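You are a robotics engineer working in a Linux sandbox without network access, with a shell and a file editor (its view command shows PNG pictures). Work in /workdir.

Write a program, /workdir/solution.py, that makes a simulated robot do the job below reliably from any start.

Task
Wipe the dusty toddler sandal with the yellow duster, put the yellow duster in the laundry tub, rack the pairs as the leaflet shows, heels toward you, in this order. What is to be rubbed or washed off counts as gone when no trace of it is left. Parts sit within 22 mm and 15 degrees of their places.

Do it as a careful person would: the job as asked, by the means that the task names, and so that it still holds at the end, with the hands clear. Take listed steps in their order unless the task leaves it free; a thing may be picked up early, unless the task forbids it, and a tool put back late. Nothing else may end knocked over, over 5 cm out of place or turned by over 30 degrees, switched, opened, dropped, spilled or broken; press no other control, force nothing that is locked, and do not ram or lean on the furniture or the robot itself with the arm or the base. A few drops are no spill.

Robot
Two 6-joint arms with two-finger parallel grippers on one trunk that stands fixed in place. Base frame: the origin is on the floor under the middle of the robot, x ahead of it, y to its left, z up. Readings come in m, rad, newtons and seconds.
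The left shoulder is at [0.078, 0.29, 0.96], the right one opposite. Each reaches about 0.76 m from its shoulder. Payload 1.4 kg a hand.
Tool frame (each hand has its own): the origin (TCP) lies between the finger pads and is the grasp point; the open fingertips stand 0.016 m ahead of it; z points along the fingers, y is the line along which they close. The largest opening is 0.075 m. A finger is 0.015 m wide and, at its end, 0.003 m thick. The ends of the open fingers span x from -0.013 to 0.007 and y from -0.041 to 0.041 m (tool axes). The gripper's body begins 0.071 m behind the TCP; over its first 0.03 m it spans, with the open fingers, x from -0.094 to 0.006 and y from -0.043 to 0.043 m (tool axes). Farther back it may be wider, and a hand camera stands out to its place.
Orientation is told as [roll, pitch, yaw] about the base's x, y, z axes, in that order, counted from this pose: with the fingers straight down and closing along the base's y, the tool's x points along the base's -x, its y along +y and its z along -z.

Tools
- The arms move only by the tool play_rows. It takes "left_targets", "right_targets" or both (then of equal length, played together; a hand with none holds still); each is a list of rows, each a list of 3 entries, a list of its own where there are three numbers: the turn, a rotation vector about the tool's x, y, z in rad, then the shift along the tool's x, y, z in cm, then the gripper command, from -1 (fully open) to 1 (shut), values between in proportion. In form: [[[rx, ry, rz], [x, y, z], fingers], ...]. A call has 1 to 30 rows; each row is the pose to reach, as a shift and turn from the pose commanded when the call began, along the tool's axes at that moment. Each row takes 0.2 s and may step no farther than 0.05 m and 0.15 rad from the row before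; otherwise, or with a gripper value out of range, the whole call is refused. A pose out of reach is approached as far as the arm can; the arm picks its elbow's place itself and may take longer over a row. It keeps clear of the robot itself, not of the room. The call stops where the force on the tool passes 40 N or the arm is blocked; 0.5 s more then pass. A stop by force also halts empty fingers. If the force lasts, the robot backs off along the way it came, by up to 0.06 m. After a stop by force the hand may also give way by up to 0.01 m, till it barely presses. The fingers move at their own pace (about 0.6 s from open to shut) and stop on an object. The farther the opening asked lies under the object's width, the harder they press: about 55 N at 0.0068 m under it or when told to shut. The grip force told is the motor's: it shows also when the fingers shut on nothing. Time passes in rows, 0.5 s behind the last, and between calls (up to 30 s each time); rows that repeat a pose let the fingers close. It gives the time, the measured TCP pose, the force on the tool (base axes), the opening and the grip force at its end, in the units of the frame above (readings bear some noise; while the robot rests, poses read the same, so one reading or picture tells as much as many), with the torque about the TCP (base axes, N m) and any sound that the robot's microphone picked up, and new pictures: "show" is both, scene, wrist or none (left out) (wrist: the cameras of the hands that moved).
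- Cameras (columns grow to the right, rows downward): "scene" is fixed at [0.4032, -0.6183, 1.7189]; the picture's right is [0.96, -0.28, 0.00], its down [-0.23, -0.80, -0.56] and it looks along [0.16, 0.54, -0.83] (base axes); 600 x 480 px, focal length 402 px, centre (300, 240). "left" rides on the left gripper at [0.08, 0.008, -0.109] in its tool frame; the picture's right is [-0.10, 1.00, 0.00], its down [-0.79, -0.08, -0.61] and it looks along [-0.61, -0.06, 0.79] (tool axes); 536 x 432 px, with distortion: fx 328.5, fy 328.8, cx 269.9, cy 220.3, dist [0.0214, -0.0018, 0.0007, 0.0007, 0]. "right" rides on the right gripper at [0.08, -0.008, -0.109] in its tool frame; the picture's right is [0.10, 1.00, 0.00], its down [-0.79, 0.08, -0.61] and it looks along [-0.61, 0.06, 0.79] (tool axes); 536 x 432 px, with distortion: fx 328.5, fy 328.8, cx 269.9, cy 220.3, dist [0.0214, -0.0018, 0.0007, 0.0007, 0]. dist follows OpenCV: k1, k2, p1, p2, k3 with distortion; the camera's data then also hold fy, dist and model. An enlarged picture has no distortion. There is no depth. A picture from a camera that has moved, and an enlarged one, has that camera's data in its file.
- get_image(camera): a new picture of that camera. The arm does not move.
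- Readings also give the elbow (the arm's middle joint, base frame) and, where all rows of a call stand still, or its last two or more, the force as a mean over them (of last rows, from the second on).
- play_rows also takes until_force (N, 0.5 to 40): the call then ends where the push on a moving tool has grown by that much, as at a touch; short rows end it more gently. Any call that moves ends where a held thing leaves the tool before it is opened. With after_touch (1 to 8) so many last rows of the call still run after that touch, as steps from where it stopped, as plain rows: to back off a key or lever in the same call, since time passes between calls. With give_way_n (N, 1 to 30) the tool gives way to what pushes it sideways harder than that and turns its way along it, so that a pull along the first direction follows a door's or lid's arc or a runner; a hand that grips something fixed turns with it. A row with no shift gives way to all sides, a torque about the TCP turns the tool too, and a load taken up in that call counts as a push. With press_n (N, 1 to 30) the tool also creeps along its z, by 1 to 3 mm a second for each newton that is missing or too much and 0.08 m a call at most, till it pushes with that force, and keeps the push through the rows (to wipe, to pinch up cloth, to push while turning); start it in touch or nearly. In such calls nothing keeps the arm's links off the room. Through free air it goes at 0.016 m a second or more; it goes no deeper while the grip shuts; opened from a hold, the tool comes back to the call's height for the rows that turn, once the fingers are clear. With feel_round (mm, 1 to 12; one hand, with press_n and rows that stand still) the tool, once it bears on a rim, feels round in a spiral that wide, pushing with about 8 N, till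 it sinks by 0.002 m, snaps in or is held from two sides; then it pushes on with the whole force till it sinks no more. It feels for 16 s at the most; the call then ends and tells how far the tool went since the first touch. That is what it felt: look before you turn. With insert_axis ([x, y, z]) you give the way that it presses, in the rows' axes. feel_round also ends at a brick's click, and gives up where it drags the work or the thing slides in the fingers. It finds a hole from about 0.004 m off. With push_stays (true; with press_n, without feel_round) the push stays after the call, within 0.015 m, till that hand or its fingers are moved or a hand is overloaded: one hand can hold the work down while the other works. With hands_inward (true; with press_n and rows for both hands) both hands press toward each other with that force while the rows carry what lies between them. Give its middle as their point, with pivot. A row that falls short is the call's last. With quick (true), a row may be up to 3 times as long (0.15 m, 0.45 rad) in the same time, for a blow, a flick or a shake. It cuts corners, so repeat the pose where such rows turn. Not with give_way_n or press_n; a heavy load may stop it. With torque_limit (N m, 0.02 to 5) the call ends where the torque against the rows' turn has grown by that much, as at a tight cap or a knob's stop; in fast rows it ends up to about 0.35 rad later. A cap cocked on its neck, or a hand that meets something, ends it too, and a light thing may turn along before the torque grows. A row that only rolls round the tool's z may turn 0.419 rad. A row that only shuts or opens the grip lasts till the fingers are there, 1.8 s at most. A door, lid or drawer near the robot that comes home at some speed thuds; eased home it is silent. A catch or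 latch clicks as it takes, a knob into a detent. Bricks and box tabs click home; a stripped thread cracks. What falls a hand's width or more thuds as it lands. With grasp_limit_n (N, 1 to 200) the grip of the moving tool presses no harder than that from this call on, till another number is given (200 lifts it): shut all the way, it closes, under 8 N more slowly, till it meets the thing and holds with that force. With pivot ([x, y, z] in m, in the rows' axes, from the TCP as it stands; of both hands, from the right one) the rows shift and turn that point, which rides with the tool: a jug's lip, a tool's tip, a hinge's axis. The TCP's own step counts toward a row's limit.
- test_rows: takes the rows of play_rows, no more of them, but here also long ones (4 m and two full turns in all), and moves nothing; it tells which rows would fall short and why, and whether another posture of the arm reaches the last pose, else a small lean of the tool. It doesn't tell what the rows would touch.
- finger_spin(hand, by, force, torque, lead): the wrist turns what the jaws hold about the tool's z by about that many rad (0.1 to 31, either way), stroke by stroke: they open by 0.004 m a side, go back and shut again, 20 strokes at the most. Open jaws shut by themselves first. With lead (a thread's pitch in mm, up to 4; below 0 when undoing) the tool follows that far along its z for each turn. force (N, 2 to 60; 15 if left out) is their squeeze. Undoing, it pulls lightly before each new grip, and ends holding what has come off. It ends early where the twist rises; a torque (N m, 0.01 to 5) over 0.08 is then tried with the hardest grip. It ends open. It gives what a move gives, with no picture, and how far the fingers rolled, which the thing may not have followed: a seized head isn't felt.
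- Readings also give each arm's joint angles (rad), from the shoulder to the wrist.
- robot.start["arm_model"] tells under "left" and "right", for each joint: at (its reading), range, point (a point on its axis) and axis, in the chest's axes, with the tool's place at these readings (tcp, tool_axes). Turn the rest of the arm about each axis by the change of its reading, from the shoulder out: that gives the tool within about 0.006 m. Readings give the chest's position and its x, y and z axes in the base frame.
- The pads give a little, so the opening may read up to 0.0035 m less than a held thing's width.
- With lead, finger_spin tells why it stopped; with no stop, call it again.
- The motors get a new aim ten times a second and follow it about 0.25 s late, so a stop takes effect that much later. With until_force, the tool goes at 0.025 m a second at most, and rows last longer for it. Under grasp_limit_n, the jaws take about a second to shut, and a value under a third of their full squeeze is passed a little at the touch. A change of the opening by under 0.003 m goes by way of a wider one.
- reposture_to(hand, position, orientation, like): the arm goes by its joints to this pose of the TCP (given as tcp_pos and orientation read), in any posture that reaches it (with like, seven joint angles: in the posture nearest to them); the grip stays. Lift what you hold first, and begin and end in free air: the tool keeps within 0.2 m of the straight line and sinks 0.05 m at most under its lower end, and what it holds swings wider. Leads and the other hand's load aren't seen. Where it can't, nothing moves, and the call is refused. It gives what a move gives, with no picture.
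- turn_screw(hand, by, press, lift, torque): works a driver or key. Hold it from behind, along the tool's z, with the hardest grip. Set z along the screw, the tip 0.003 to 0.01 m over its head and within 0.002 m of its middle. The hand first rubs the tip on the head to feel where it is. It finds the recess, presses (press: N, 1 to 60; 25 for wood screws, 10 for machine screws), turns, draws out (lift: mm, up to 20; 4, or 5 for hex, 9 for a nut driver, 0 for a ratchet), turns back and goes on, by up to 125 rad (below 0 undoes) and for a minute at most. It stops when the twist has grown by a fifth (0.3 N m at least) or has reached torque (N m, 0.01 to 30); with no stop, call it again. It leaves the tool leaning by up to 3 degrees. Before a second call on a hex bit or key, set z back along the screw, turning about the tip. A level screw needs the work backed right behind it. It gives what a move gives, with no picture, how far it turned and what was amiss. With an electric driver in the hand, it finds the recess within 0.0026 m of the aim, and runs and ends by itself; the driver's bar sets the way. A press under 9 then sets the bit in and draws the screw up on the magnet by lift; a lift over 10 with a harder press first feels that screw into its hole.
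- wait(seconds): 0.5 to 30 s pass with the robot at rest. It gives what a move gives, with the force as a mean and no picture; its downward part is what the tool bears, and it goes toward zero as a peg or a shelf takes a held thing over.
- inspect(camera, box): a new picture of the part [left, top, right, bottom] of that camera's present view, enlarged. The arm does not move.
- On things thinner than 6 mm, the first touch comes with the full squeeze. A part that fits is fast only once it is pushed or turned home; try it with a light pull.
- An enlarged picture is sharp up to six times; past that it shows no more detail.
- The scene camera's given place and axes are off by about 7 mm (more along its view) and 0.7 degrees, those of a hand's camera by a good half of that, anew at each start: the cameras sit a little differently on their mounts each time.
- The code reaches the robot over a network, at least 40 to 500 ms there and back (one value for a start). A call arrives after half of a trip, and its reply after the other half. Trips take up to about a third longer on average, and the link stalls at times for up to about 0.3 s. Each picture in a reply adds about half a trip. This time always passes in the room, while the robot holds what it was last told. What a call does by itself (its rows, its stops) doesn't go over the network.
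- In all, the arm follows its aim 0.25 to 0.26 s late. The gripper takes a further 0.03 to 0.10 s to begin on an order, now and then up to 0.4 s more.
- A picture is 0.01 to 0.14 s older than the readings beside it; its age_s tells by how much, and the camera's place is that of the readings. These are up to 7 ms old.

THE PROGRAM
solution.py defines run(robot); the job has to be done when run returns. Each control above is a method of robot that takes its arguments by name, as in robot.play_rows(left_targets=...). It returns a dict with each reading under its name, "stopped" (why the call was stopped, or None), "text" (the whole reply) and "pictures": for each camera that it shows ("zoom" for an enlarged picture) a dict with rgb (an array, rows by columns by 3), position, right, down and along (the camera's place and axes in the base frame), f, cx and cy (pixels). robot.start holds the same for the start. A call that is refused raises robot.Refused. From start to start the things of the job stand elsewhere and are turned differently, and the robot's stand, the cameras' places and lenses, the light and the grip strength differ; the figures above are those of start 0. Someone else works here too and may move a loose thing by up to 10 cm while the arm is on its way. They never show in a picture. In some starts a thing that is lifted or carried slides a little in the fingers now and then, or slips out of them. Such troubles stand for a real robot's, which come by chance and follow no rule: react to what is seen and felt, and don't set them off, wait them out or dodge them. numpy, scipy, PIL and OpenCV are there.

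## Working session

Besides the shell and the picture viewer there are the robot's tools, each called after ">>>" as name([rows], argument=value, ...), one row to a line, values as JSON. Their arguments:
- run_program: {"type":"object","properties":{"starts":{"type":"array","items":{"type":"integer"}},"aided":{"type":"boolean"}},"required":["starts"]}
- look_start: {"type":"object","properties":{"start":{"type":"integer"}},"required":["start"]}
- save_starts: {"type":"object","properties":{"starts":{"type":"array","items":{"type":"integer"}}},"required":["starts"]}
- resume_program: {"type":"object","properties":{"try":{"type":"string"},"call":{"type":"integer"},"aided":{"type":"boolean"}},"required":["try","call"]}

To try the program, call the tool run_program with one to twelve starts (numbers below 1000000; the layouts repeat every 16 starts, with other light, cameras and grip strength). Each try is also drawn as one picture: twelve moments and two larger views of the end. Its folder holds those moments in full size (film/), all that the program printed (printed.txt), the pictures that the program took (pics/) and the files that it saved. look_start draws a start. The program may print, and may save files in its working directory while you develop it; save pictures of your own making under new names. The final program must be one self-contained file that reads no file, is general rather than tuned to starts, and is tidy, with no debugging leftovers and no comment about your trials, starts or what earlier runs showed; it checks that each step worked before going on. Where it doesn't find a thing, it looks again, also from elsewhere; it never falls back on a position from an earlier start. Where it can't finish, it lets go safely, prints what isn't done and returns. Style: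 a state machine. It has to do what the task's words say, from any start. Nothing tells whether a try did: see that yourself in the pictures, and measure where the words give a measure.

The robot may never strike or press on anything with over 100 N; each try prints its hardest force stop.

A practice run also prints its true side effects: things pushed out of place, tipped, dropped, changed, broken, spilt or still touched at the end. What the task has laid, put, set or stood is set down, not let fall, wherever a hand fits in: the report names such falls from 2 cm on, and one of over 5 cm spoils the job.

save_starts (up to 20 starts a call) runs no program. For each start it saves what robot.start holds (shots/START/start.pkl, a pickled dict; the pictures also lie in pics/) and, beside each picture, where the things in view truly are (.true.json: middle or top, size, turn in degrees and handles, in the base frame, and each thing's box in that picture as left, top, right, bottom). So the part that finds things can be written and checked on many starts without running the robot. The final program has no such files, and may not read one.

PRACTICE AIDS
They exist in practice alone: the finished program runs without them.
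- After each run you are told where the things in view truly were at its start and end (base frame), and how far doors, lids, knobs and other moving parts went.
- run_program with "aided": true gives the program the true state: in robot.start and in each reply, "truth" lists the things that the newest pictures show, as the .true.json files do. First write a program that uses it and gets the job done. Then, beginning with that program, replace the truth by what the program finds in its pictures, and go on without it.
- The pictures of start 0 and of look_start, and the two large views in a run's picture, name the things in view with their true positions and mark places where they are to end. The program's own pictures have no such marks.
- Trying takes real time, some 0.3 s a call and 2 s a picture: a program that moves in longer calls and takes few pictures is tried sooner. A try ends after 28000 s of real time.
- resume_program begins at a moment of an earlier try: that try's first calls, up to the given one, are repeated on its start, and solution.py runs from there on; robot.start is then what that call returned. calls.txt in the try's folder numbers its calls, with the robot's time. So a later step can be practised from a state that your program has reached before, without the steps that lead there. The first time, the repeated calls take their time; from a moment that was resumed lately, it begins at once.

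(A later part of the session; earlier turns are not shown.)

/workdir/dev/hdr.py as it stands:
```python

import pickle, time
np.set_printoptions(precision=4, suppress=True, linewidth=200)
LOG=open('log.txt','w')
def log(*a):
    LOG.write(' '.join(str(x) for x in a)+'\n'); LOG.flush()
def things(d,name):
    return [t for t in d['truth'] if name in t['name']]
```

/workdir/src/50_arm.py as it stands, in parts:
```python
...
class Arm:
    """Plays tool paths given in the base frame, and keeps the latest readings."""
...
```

View /workdir/dev/a.png

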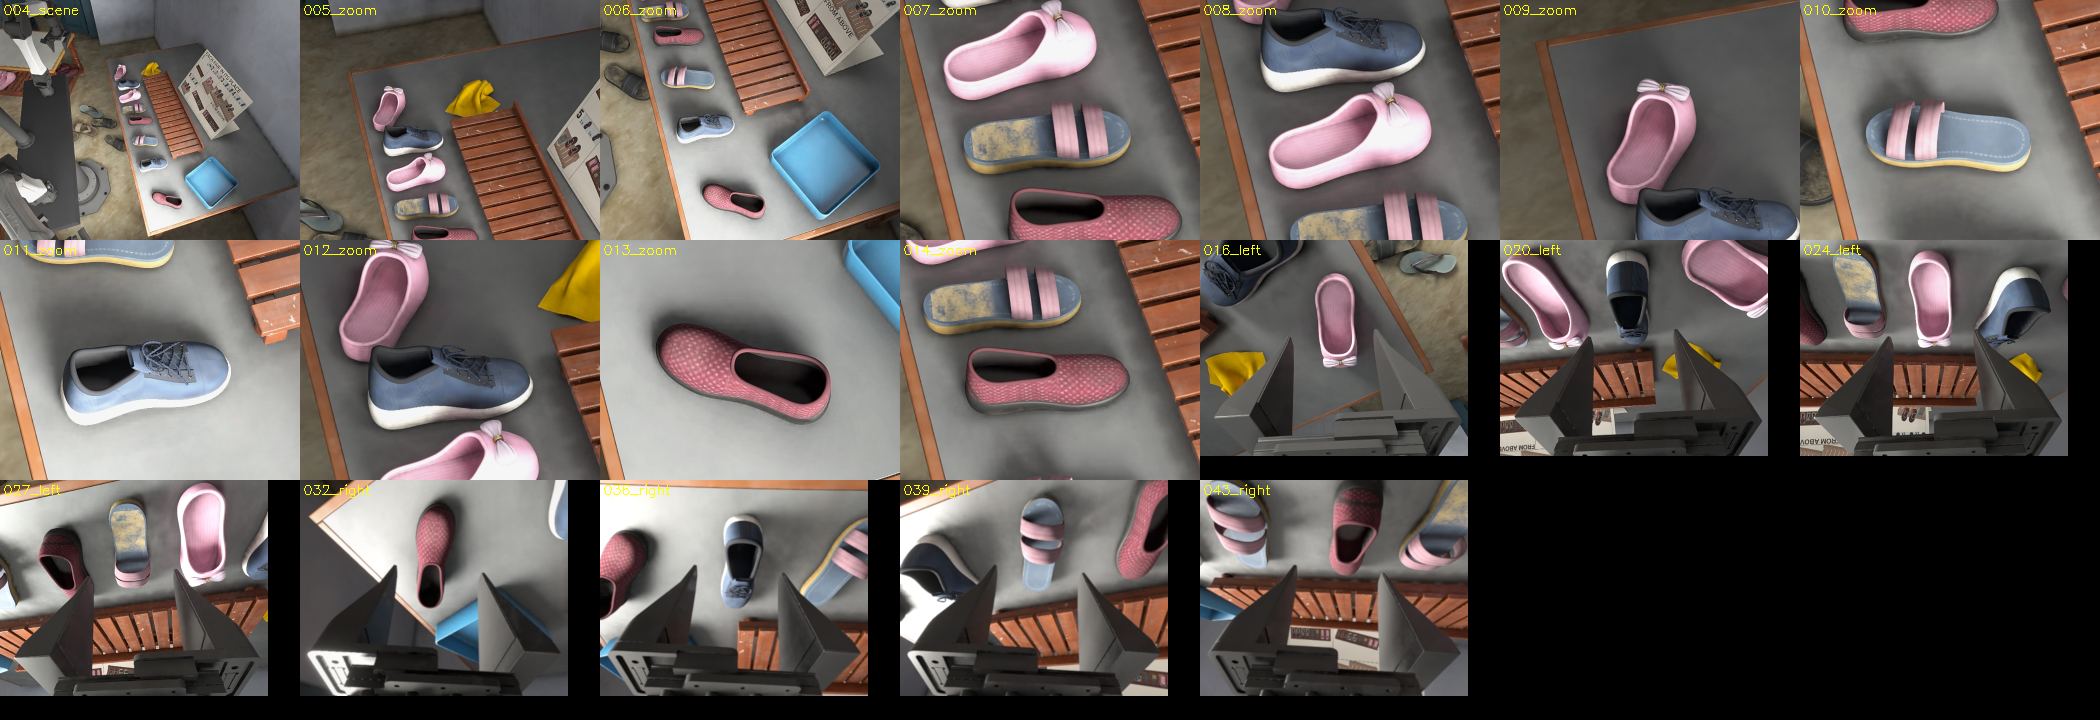

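>>> run_program(starts=[2,3,4,5,6,7,8,9,10,11,12,13], aided=true)

```text
start 2: the program ran to its end; ended at 51 s after 39 calls; force stops 0; side effects: none; picture: runs/014_start2/film.png
truly, at the start (base frame, m): yellow duster middle [0.732, 0.449, 0.751]; dusty toddler sandal middle [0.525, 0.122, 0.763], turned -79.0 degrees; tub top [0.784, -0.41, 0.744], turned -99.0 degrees; toddler clog middle [0.524, 0.219, 0.765], turned -89.0 degrees; toddler clog middle [0.528, 0.456, 0.765], turned 26.0 degrees; toddler sandal middle [0.543, -0.097, 0.763], turned -86.0 degrees; toddler trainer middle [0.533, -0.205, 0.775], turned -77.0 degrees; toddler trainer middle [0.534, 0.301, 0.775], turned -100.0 degrees; toddler slip-on middle [0.511, -0.378, 0.767], turned -68.0 degrees; toddler slip-on middle [0.522, -0.001, 0.767], turned 78.0 degrees
truly, at the end (base frame, m): yellow duster middle [0.732, 0.449, 0.751]; dusty toddler sandal middle [0.525, 0.122, 0.763], turned -79.0 degrees; tub top [0.784, -0.41, 0.744], turned -99.0 degrees; toddler clog middle [0.524, 0.219, 0.765], turned -89.0 degrees; toddler clog middle [0.528, 0.456, 0.765], turned 26.0 degrees; toddler sandal middle [0.543, -0.097, 0.763], turned -86.0 degrees; toddler trainer middle [0.533, -0.205, 0.775], turned -77.0 degrees; toddler trainer middle [0.534, 0.301, 0.775], turned -100.0 degrees; toddler slip-on middle [0.511, -0.378, 0.767], turned -68.0 degrees; toddler slip-on middle [0.522, -0.001, 0.767], turned 78.0 degrees

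start 3: the program ran to its end; ended at 56 s after 39 calls; force stops 0; side effects: none; picture: runs/014_start3/film.png
truly, at the start (base frame, m): yellow duster middle [0.732, 0.449, 0.751]; dusty toddler sandal middle [0.522, 0.124, 0.763], turned -88.0 degrees; tub top [0.761, -0.412, 0.744], turned -91.0 degrees; toddler clog middle [0.518, 0.228, 0.765], turned -92.0 degrees; toddler clog middle [0.5, 0.522, 0.765], turned -100.0 degrees; toddler sandal middle [0.497, -0.127, 0.763], turned -87.0 degrees; toddler trainer middle [0.529, -0.225, 0.775], turned -88.0 degrees; toddler trainer middle [0.522, 0.332, 0.775], turned -118.0 degrees; toddler slip-on middle [0.584, -0.383, 0.767], turned 151.0 degrees; toddler slip-on middle [0.517, 0.028, 0.767], turned -100.0 degrees
truly, at the end (base frame, m): yellow duster middle [0.732, 0.449, 0.751]; dusty toddler sandal middle [0.522, 0.124, 0.763], turned -88.0 degrees; tub top [0.761, -0.412, 0.744], turned -91.0 degrees; toddler clog middle [0.518, 0.228, 0.765], turned -92.0 degrees; toddler clog middle [0.5, 0.522, 0.765], turned -100.0 degrees; toddler sandal middle [0.497, -0.127, 0.763], turned -87.0 degrees; toddler trainer middle [0.529, -0.225, 0.775], turned -88.0 degrees; toddler trainer middle [0.522, 0.332, 0.775], turned -118.0 degrees; toddler slip-on middle [0.584, -0.383, 0.767], turned 151.0 degrees; toddler slip-on middle [0.517, 0.028, 0.767], turned -100.0 degrees

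start 4: the program ran to its end; ended at 57 s after 39 calls; force stops 0; side effects: none; picture: runs/014_start4/film.png
truly, at the start (base frame, m): yellow duster middle [0.732, 0.449, 0.751]; dusty toddler sandal middle [0.521, 0.136, 0.763], turned -90.0 degrees; tub top [0.776, -0.411, 0.744], turned -93.0 degrees; toddler clog middle [0.538, 0.223, 0.765], turned -83.0 degrees; toddler clog middle [0.473, 0.469, 0.765], turned 18.0 degrees; toddler sandal middle [0.542, -0.143, 0.763], turned -85.0 degrees; toddler trainer middle [0.559, -0.306, 0.775], turned -89.0 degrees; toddler trainer middle [0.522, 0.322, 0.775], turned -74.0 degrees; toddler slip-on middle [0.569, -0.457, 0.767], turned -117.0 degrees; toddler slip-on middle [0.533, 0.006, 0.767], turned -63.0 degrees
truly, at the end (base frame, m): yellow duster middle [0.732, 0.449, 0.751]; dusty toddler sandal middle [0.521, 0.136, 0.763], turned -90.0 degrees; tub top [0.776, -0.411, 0.744], turned -93.0 degrees; toddler clog middle [0.538, 0.223, 0.765], turned -83.0 degrees; toddler clog middle [0.473, 0.469, 0.765], turned 18.0 degrees; toddler sandal middle [0.542, -0.143, 0.763], turned -85.0 degrees; toddler trainer middle [0.559, -0.306, 0.775], turned -89.0 degrees; toddler trainer middle [0.522, 0.322, 0.775], turned -74.0 degrees; toddler slip-on middle [0.569, -0.457, 0.767], turned -117.0 degrees; toddler slip-on middle [0.533, 0.006, 0.767], turned -63.0 degrees

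start 5: the program ran to its end; ended at 51 s after 39 calls; force stops 0; side effects: none; picture: runs/014_start5/film.png
truly, at the start (base frame, m): yellow duster middle [0.732, 0.449, 0.751]; dusty toddler sandal middle [0.515, 0.106, 0.763], turned -81.0 degrees; tub top [0.677, -0.401, 0.744], turned -83.0 degrees; toddler clog middle [0.522, 0.211, 0.765], turned -84.0 degrees; toddler clog middle [0.519, 0.477, 0.765], turned -112.0 degrees; toddler sandal middle [0.501, -0.087, 0.763], turned 74.0 degrees; toddler trainer middle [0.532, -0.221, 0.775], turned -88.0 degrees; toddler trainer middle [0.529, 0.35, 0.775], turned -76.0 degrees; toddler slip-on middle [0.501, -0.393, 0.767], turned -7.0 degrees; toddler slip-on middle [0.546, 0.007, 0.767], turned -86.0 degrees
truly, at the end (base frame, m): yellow duster middle [0.732, 0.449, 0.751]; dusty toddler sandal middle [0.515, 0.106, 0.763], turned -81.0 degrees; tub top [0.677, -0.401, 0.744], turned -83.0 degrees; toddler clog middle [0.522, 0.211, 0.765], turned -84.0 degrees; toddler clog middle [0.505, 0.53, 0.765], turned -115.0 degrees; toddler sandal middle [0.501, -0.087, 0.763], turned 74.0 degrees; toddler trainer middle [0.532, -0.221, 0.775], turned -88.0 degrees; toddler trainer middle [0.529, 0.35, 0.775], turned -76.0 degrees; toddler slip-on middle [0.501, -0.393, 0.767], turned -7.0 degrees; toddler slip-on middle [0.546, 0.007, 0.767], turned -86.0 degrees

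start 6: the program ran to its end; ended at 57 s after 39 calls; force stops 0; side effects: none; picture: runs/014_start6/film.png
truly, at the start (base frame, m): yellow duster middle [0.732, 0.449, 0.751]; dusty toddler sandal middle [0.52, 0.111, 0.763], turned -97.0 degrees; tub top [0.786, -0.39, 0.744], turned -98.0 degrees; toddler clog middle [0.543, 0.21, 0.765], turned -78.0 degrees; toddler clog middle [0.522, 0.486, 0.765], turned -3.0 degrees; toddler sandal middle [0.538, -0.096, 0.763], turned -94.0 degrees; toddler trainer middle [0.531, -0.213, 0.775], turned -106.0 degrees; toddler trainer middle [0.536, 0.307, 0.775], turned -99.0 degrees; toddler slip-on middle [0.551, -0.392, 0.767], turned -58.0 degrees; toddler slip-on middle [0.533, -0.01, 0.767], turned -85.0 degrees
truly, at the end (base frame, m): yellow duster middle [0.732, 0.449, 0.751]; dusty toddler sandal middle [0.52, 0.111, 0.763], turned -97.0 degrees; tub top [0.786, -0.39, 0.744], turned -98.0 degrees; toddler clog middle [0.543, 0.21, 0.765], turned -78.0 degrees; toddler clog middle [0.522, 0.486, 0.765], turned -3.0 degrees; toddler sandal middle [0.538, -0.096, 0.763], turned -94.0 degrees; toddler trainer middle [0.531, -0.213, 0.775], turned -106.0 degrees; toddler trainer middle [0.536, 0.307, 0.775], turned -99.0 degrees; toddler slip-on middle [0.551, -0.392, 0.767], turned -58.0 degrees; toddler slip-on middle [0.533, -0.01, 0.767], turned -85.0 degrees

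start 7: the program ran to its end; ended at 67 s after 39 calls; force stops 0; side effects: none; picture: runs/014_start7/film.png
truly, at the start (base frame, m): yellow duster middle [0.732, 0.449, 0.751]; dusty toddler sandal middle [0.52, 0.118, 0.763], turned -101.0 degrees; tub top [0.743, -0.406, 0.744], turned -84.0 degrees; toddler clog middle [0.534, 0.208, 0.765], turned -89.0 degrees; toddler clog middle [0.55, 0.503, 0.765], turned 162.0 degrees; toddler sandal middle [0.54, -0.109, 0.763], turned -84.0 degrees; toddler trainer middle [0.534, -0.201, 0.775], turned -84.0 degrees; toddler trainer middle [0.517, 0.302, 0.775], turned -101.0 degrees; toddler slip-on middle [0.495, -0.361, 0.767], turned -7.0 degrees; toddler slip-on middle [0.517, 0.004, 0.767], turned -101.0 degrees
truly, at the end (base frame, m): yellow duster middle [0.732, 0.449, 0.751]; dusty toddler sandal middle [0.506, 0.092, 0.763], turned -101.0 degrees; tub top [0.743, -0.406, 0.744], turned -84.0 degrees; toddler clog middle [0.534, 0.208, 0.765], turned -89.0 degrees; toddler clog middle [0.55, 0.503, 0.765], turned 162.0 degrees; toddler sandal middle [0.54, -0.109, 0.763], turned -84.0 degrees; toddler trainer middle [0.534, -0.201, 0.775], turned -84.0 degrees; toddler trainer middle [0.517, 0.302, 0.775], turned -101.0 degrees; toddler slip-on middle [0.495, -0.361, 0.767], turned -7.0 degrees; toddler slip-on middle [0.517, 0.004, 0.767], turned -101.0 degrees

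start 8: the program ran to its end; ended at 49 s after 39 calls; force stops 0; side effects: none; picture: runs/014_start8/film.png
truly, at the start (base frame, m): yellow duster middle [0.732, 0.449, 0.751]; dusty toddler sandal middle [0.535, 0.102, 0.763], turned -82.0 degrees; tub top [0.76, -0.406, 0.744], turned -79.0 degrees; toddler clog middle [0.512, 0.219, 0.765], turned -70.0 degrees; toddler clog middle [0.519, 0.503, 0.765], turned 40.0 degrees; toddler sandal middle [0.517, -0.116, 0.763], turned -88.0 degrees; toddler trainer middle [0.53, -0.243, 0.775], turned -108.0 degrees; toddler trainer middle [0.524, 0.337, 0.775], turned -106.0 degrees; toddler slip-on middle [0.541, -0.403, 0.767], turned -90.0 degrees; toddler slip-on middle [0.545, 0.019, 0.767], turned -90.0 degrees
truly, at the end (base frame, m): yellow duster middle [0.732, 0.449, 0.751]; dusty toddler sandal middle [0.535, 0.102, 0.763], turned -82.0 degrees; tub top [0.76, -0.406, 0.744], turned -79.0 degrees; toddler clog middle [0.512, 0.219, 0.765], turned -70.0 degrees; toddler clog middle [0.519, 0.503, 0.765], turned 40.0 degrees; toddler sandal middle [0.517, -0.116, 0.763], turned -88.0 degrees; toddler trainer middle [0.53, -0.243, 0.775], turned -108.0 degrees; toddler trainer middle [0.524, 0.337, 0.775], turned -106.0 degrees; toddler slip-on middle [0.541, -0.403, 0.767], turned -90.0 degrees; toddler slip-on middle [0.545, 0.019, 0.767], turned -90.0 degrees

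start 9: the program ran to its end; ended at 47 s after 39 calls; force stops 0; side effects: none; picture: runs/014_start9/film.png
truly, at the start (base frame, m): yellow duster middle [0.732, 0.449, 0.751]; dusty toddler sandal middle [0.516, 0.097, 0.763], turned -100.0 degrees; tub top [0.752, -0.388, 0.744], turned -92.0 degrees; toddler clog middle [0.514, 0.243, 0.765], turned -91.0 degrees; toddler clog middle [0.517, 0.484, 0.765], turned 1.0 degrees; toddler sandal middle [0.537, -0.136, 0.763], turned -90.0 degrees; toddler trainer middle [0.533, -0.23, 0.775], turned -105.0 degrees; toddler trainer middle [0.53, 0.325, 0.775], turned -97.0 degrees; toddler slip-on middle [0.532, -0.393, 0.767], turned 72.0 degrees; toddler slip-on middle [0.535, -0.021, 0.767], turned -83.0 degrees
truly, at the end (base frame, m): yellow duster middle [0.732, 0.449, 0.751]; dusty toddler sandal middle [0.516, 0.097, 0.763], turned -100.0 degrees; tub top [0.752, -0.388, 0.744], turned -92.0 degrees; toddler clog middle [0.514, 0.243, 0.765], turned -91.0 degrees; toddler clog middle [0.517, 0.484, 0.765], turned 1.0 degrees; toddler sandal middle [0.537, -0.136, 0.763], turned -90.0 degrees; toddler trainer middle [0.533, -0.23, 0.775], turned -105.0 degrees; toddler trainer middle [0.53, 0.325, 0.775], turned -97.0 degrees; toddler slip-on middle [0.532, -0.393, 0.767], turned 72.0 degrees; toddler slip-on middle [0.535, -0.021, 0.767], turned -83.0 degrees

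start 10: the program ran to its end; ended at 64 s after 39 calls; force stops 0; side effects: none; picture: runs/014_start10/film.png
truly, at the start (base frame, m): yellow duster middle [0.682, 0.399, 0.751]; dusty toddler sandal middle [0.469, 0.052, 0.763], turned -85.0 degrees; tub top [0.744, -0.46, 0.744], turned -96.0 degrees; toddler clog middle [0.499, 0.168, 0.765], turned -93.0 degrees; toddler clog middle [0.497, 0.475, 0.765], turned 69.0 degrees; toddler sandal middle [0.469, -0.173, 0.763], turned -90.0 degrees; toddler trainer middle [0.465, -0.274, 0.775], turned -94.0 degrees; toddler trainer middle [0.472, 0.266, 0.775], turned -89.0 degrees; toddler slip-on middle [0.535, -0.433, 0.767], turned 91.0 degrees; toddler slip-on middle [0.492, -0.041, 0.767], turned 81.0 degrees; toddler shoe rack middle [0.671, 0.0, 0.771], turned -90.0 degrees
truly, at the end (base frame, m): yellow duster middle [0.682, 0.399, 0.751]; dusty toddler sandal middle [0.469, 0.052, 0.763], turned -85.0 degrees; tub top [0.744, -0.46, 0.744], turned -96.0 degrees; toddler clog middle [0.499, 0.168, 0.765], turned -93.0 degrees; toddler clog middle [0.5, 0.382, 0.765], turned 85.0 degrees; toddler sandal middle [0.469, -0.173, 0.763], turned -90.0 degrees; toddler trainer middle [0.465, -0.274, 0.775], turned -94.0 degrees; toddler trainer middle [0.472, 0.266, 0.775], turned -89.0 degrees; toddler slip-on middle [0.535, -0.433, 0.767], turned 91.0 degrees; toddler slip-on middle [0.492, -0.041, 0.767], turned 81.0 degrees

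start 11: the program ran to its end; ended at 43 s after 39 calls; force stops 0; side effects: none; picture: runs/014_start11/film.png
truly, at the start (base frame, m): yellow duster middle [0.632, 0.349, 0.751]; dusty toddler sandal middle [0.441, -0.016, 0.763], turned -94.0 degrees; tub top [0.756, -0.49, 0.744], turned -59.0 degrees; toddler clog middle [0.432, 0.125, 0.765], turned -71.0 degrees; toddler clog middle [0.447, 0.363, 0.765], turned -86.0 degrees; toddler sandal middle [0.394, -0.229, 0.763], turned 21.0 degrees; toddler trainer middle [0.483, -0.528, 0.775], turned -121.0 degrees; toddler trainer middle [0.421, 0.227, 0.775], turned 89.0 degrees; toddler slip-on middle [0.464, -0.416, 0.767], turned -92.0 degrees; toddler slip-on middle [0.423, -0.103, 0.767], turned 88.0 degrees; toddler shoe rack middle [0.621, -0.05, 0.771], turned -90.0 degrees
truly, at the end (base frame, m): yellow duster middle [0.632, 0.349, 0.751]; dusty toddler sandal middle [0.441, -0.016, 0.763], turned -94.0 degrees; tub top [0.756, -0.49, 0.744], turned -59.0 degrees; toddler clog middle [0.432, 0.125, 0.765], turned -71.0 degrees; toddler clog middle [0.447, 0.363, 0.765], turned -86.0 degrees; toddler sandal middle [0.394, -0.229, 0.763], turned 21.0 degrees; toddler trainer middle [0.483, -0.528, 0.775], turned -121.0 degrees; toddler trainer middle [0.421, 0.227, 0.775], turned 89.0 degrees; toddler slip-on middle [0.464, -0.416, 0.767], turned -92.0 degrees; toddler slip-on middle [0.423, -0.103, 0.767], turned 88.0 degrees

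start 12: the program ran to its end; ended at 46 s after 39 calls; force stops 0; side effects: none; picture: runs/014_start12/film.png
truly, at the start (base frame, m): yellow duster middle [0.732, 0.449, 0.751]; dusty toddler sandal middle [0.528, 0.122, 0.763], turned -102.0 degrees; tub top [0.783, -0.384, 0.744], turned -95.0 degrees; toddler clog middle [0.527, 0.219, 0.765], turned -90.0 degrees; toddler clog middle [0.58, 0.52, 0.765], turned -35.0 degrees; toddler sandal middle [0.52, -0.12, 0.763], turned 76.0 degrees; toddler trainer middle [0.538, -0.22, 0.775], turned -84.0 degrees; toddler trainer middle [0.53, 0.297, 0.775], turned -85.0 degrees; toddler slip-on middle [0.522, -0.379, 0.767], turned 86.0 degrees; toddler slip-on middle [0.528, 0.004, 0.767], turned -83.0 degrees
truly, at the end (base frame, m): yellow duster middle [0.732, 0.449, 0.751]; dusty toddler sandal middle [0.528, 0.122, 0.763], turned -102.0 degrees; tub top [0.783, -0.384, 0.744], turned -95.0 degrees; toddler clog middle [0.527, 0.219, 0.765], turned -90.0 degrees; toddler clog middle [0.58, 0.52, 0.765], turned -35.0 degrees; toddler sandal middle [0.52, -0.12, 0.763], turned 76.0 degrees; toddler trainer middle [0.538, -0.22, 0.775], turned -84.0 degrees; toddler trainer middle [0.53, 0.297, 0.775], turned -85.0 degrees; toddler slip-on middle [0.522, -0.379, 0.767], turned 86.0 degrees; toddler slip-on middle [0.528, 0.004, 0.767], turned -83.0 degrees

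start 13: the program ran to its end; ended at 52 s after 39 calls; force stops 0; side effects: none; picture: runs/014_start13/film.png
truly, at the start (base frame, m): yellow duster middle [0.682, 0.399, 0.751]; dusty toddler sandal middle [0.488, 0.085, 0.763], turned -91.0 degrees; tub top [0.761, -0.43, 0.744], turned -75.0 degrees; toddler clog middle [0.491, 0.17, 0.765], turned -91.0 degrees; toddler clog middle [0.56, 0.486, 0.765], turned -9.0 degrees; toddler sandal middle [0.487, -0.14, 0.763], turned -84.0 degrees; toddler trainer middle [0.48, -0.297, 0.775], turned -61.0 degrees; toddler trainer middle [0.486, 0.255, 0.775], turned -90.0 degrees; toddler slip-on middle [0.553, -0.48, 0.767], turned 143.0 degrees; toddler slip-on middle [0.473, -0.038, 0.767], turned 67.0 degrees
truly, at the end (base frame, m): yellow duster middle [0.682, 0.399, 0.751]; dusty toddler sandal middle [0.488, 0.085, 0.763], turned -91.0 degrees; tub top [0.761, -0.43, 0.744], turned -75.0 degrees; toddler clog middle [0.491, 0.17, 0.765], turned -91.0 degrees; toddler clog middle [0.56, 0.486, 0.765], turned -9.0 degrees; toddler sandal middle [0.487, -0.14, 0.763], turned -84.0 degrees; toddler trainer middle [0.48, -0.297, 0.775], turned -61.0 degrees; toddler trainer middle [0.486, 0.255, 0.775], turned -90.0 degrees; toddler slip-on middle [0.521, -0.397, 0.767], turned 122.0 degrees; toddler slip-on middle [0.473, -0.038, 0.767], turned 67.0 degrees
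```

>>> run_program(starts=[14,15], aided=true)

```text
start 14: the program ran to its end; ended at 44 s after 39 calls; force stops 0; side effects: none; picture: runs/015_start14/film.png
truly, at the start (base frame, m): yellow duster middle [0.682, 0.399, 0.751]; dusty toddler sandal middle [0.472, 0.073, 0.763], turned -84.0 degrees; tub top [0.673, -0.444, 0.744], turned -95.0 degrees; toddler clog middle [0.469, 0.179, 0.765], turned -75.0 degrees; toddler clog middle [0.541, 0.473, 0.765], turned -63.0 degrees; toddler sandal middle [0.487, -0.162, 0.763], turned -88.0 degrees; toddler trainer middle [0.455, -0.293, 0.775], turned -100.0 degrees; toddler trainer middle [0.492, 0.295, 0.775], turned -109.0 degrees; toddler slip-on middle [0.482, -0.424, 0.767], turned -138.0 degrees; toddler slip-on middle [0.481, -0.071, 0.767], turned 90.0 degrees; toddler shoe rack middle [0.671, 0.0, 0.771], turned -90.0 degrees
truly, at the end (base frame, m): yellow duster middle [0.682, 0.399, 0.751]; dusty toddler sandal middle [0.472, 0.073, 0.763], turned -84.0 degrees; tub top [0.673, -0.444, 0.744], turned -95.0 degrees; toddler clog middle [0.469, 0.179, 0.765], turned -75.0 degrees; toddler clog middle [0.541, 0.473, 0.765], turned -63.0 degrees; toddler sandal middle [0.487, -0.162, 0.763], turned -88.0 degrees; toddler trainer middle [0.455, -0.293, 0.775], turned -100.0 degrees; toddler trainer middle [0.492, 0.295, 0.775], turned -109.0 degrees; toddler slip-on middle [0.489, -0.512, 0.767], turned -138.0 degrees; toddler slip-on middle [0.481, -0.071, 0.767], turned 90.0 degrees

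start 15: the program ran to its end; ended at 45 s after 39 calls; force stops 0; side effects: none; picture: runs/015_start15/film.png
truly, at the start (base frame, m): yellow duster middle [0.732, 0.449, 0.751]; dusty toddler sandal middle [0.527, 0.118, 0.763], turned -85.0 degrees; tub top [0.764, -0.381, 0.744], turned -93.0 degrees; toddler clog middle [0.514, 0.226, 0.765], turned -89.0 degrees; toddler clog middle [0.516, 0.527, 0.765], turned 6.0 degrees; toddler sandal middle [0.533, -0.149, 0.763], turned -90.0 degrees; toddler trainer middle [0.525, -0.235, 0.775], turned -92.0 degrees; toddler trainer middle [0.531, 0.311, 0.775], turned -89.0 degrees; toddler slip-on middle [0.533, -0.326, 0.767], turned 98.0 degrees; toddler slip-on middle [0.53, 0.018, 0.767], turned -97.0 degrees
truly, at the end (base frame, m): yellow duster middle [0.732, 0.449, 0.751]; dusty toddler sandal middle [0.527, 0.118, 0.763], turned -85.0 degrees; tub top [0.764, -0.381, 0.744], turned -93.0 degrees; toddler clog middle [0.514, 0.226, 0.765], turned -89.0 degrees; toddler clog middle [0.516, 0.527, 0.765], turned 6.0 degrees; toddler sandal middle [0.533, -0.149, 0.763], turned -90.0 degrees; toddler trainer middle [0.525, -0.235, 0.775], turned -92.0 degrees; toddler trainer middle [0.531, 0.311, 0.775], turned -89.0 degrees; toddler slip-on middle [0.533, -0.326, 0.767], turned 98.0 degrees; toddler slip-on middle [0.53, 0.018, 0.767], turned -97.0 degrees
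```

```bash
cd /workdir; ls runs/*/e6.pkl | wc -l; ls -d runs/01[345]*  | tr '\n' ' '
```

```text
16
runs/013_start0 runs/013_start1 runs/014_start10 runs/014_start11 runs/014_start12 runs/014_start13 runs/014_start2 runs/014_start3 runs/014_start4 runs/014_start5 runs/014_start6 runs/014_start7 runs/014_start8 runs/014_start9 runs/015_start14 runs/015_start15 
```

```bash
cd /workdir && ls -la . src dev runs | head -120
```

```text
.:
total 44
drwxr-xr-x  8 agent agent  4096 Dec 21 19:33 .
drwxr-xr-x 22 root  root   4096 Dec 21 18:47 ..
drwxr-xr-x  2 agent agent  4096 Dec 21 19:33 dev
drwxr-xr-x  2 agent agent  4096 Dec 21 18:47 pics
drwxr-xr-x 29 agent agent  4096 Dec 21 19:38 runs
drwxr-xr-x 18 agent agent  4096 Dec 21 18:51 shots
-rw-r--r--  1 agent agent 11262 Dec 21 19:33 solution.py
drwxr-xr-x  2 agent agent  4096 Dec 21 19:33 src
drwxr-xr-x  3 agent agent  4096 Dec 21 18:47 start0

dev:
total 11060
drwxr-xr-x 2 agent agent    4096 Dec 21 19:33 .
drwxr-xr-x 8 agent agent    4096 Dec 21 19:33 ..
-rw-r--r-- 1 agent agent 1728715 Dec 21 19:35 a.png
-rw-r--r-- 1 agent agent 3000472 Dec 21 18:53 b.png
-rw-r--r-- 1 agent agent    1067 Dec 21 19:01 e1.py
-rw-r--r-- 1 agent agent     466 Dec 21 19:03 e2.py
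-rw-r--r-- 1 agent agent     993 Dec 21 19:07 e3.py
-rw-r--r-- 1 agent agent    1167 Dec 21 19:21 e4.py
-rw-r--r-- 1 agent agent    2137 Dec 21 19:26 e5.py
-rw-r--r-- 1 agent agent    1961 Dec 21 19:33 e6.py
-rw-r--r-- 1 agent agent     258 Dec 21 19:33 hdr.py
-rw-r--r-- 1 agent agent    2163 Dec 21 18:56 kin.py
-rw-r--r-- 1 agent agent    2660 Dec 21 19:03 lib0.py
-rw-r--r-- 1 agent agent 2488277 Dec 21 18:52 m0.png
-rw-r--r-- 1 agent agent 1604984 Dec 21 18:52 m12.png
-rw-r--r-- 1 agent agent 2432167 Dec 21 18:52 m6.png
-rw-r--r-- 1 agent agent     721 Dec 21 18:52 montage.py
-rw-r--r-- 1 agent agent     777 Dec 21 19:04 show.py
-rw-r--r-- 1 agent agent    1474 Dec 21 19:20 util.py

runs:
total 116
drwxr-xr-x 29 agent agent 4096 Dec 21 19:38 .
drwxr-xr-x  8 agent agent 4096 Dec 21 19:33 ..
drwxr-xr-x  3 agent agent 4096 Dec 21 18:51 002_start1
drwxr-xr-x  4 agent agent 4096 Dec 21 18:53 003_start8
drwxr-xr-x  4 agent agent 4096 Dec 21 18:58 004_start8
drwxr-xr-x  4 agent agent 4096 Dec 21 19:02 005_start8
drwxr-xr-x  4 agent agent 4096 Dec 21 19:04 006_start12
drwxr-xr-x  4 agent agent 4096 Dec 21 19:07 007_start6
drwxr-xr-x  4 agent agent 4096 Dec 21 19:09 008_start6
drwxr-xr-x  4 agent agent 4096 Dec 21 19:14 009_start6
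drwxr-xr-x  4 agent agent 4096 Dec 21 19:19 010_start6
drwxr-xr-x  4 agent agent 4096 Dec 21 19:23 011_start6
drwxr-xr-x  4 agent agent 4096 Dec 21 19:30 012_start6
drwxr-xr-x  4 agent agent 4096 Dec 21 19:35 013_start0
drwxr-xr-x  4 agent agent 4096 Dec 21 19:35 013_start1
drwxr-xr-x  4 agent agent 4096 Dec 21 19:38 014_start10
drwxr-xr-x  4 agent agent 4096 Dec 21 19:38 014_start11
drwxr-xr-x  4 agent agent 4096 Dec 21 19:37 014_start12
drwxr-xr-x  4 agent agent 4096 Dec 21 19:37 014_start13
drwxr-xr-x  4 agent agent 4096 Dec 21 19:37 014_start2
drwxr-xr-x  4 agent agent 4096 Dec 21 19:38 014_start3
drwxr-xr-x  4 agent agent 4096 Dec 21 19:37 014_start4
drwxr-xr-x  4 agent agent 4096 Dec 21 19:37 014_start5
drwxr-xr-x  4 agent agent 4096 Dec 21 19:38 014_start6
drwxr-xr-x  4 agent agent 4096 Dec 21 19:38 014_start7
drwxr-xr-x  4 agent agent 4096 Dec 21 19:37 014_start8
drwxr-xr-x  4 agent agent 4096 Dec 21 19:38 014_start9
drwxr-xr-x  4 agent agent 4096 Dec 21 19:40 015_start14
drwxr-xr-x  4 agent agent 4096 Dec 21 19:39 015_start15

src:
total 20
drwxr-xr-x 2 agent agent 4096 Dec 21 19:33 .
drwxr-xr-x 8 agent agent 4096 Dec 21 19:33 ..
-rw-r--r-- 1 agent agent 5759 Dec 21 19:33 10_geometry.py
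-rw-r--r-- 1 agent agent 3284 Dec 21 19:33 50_arm.py
```

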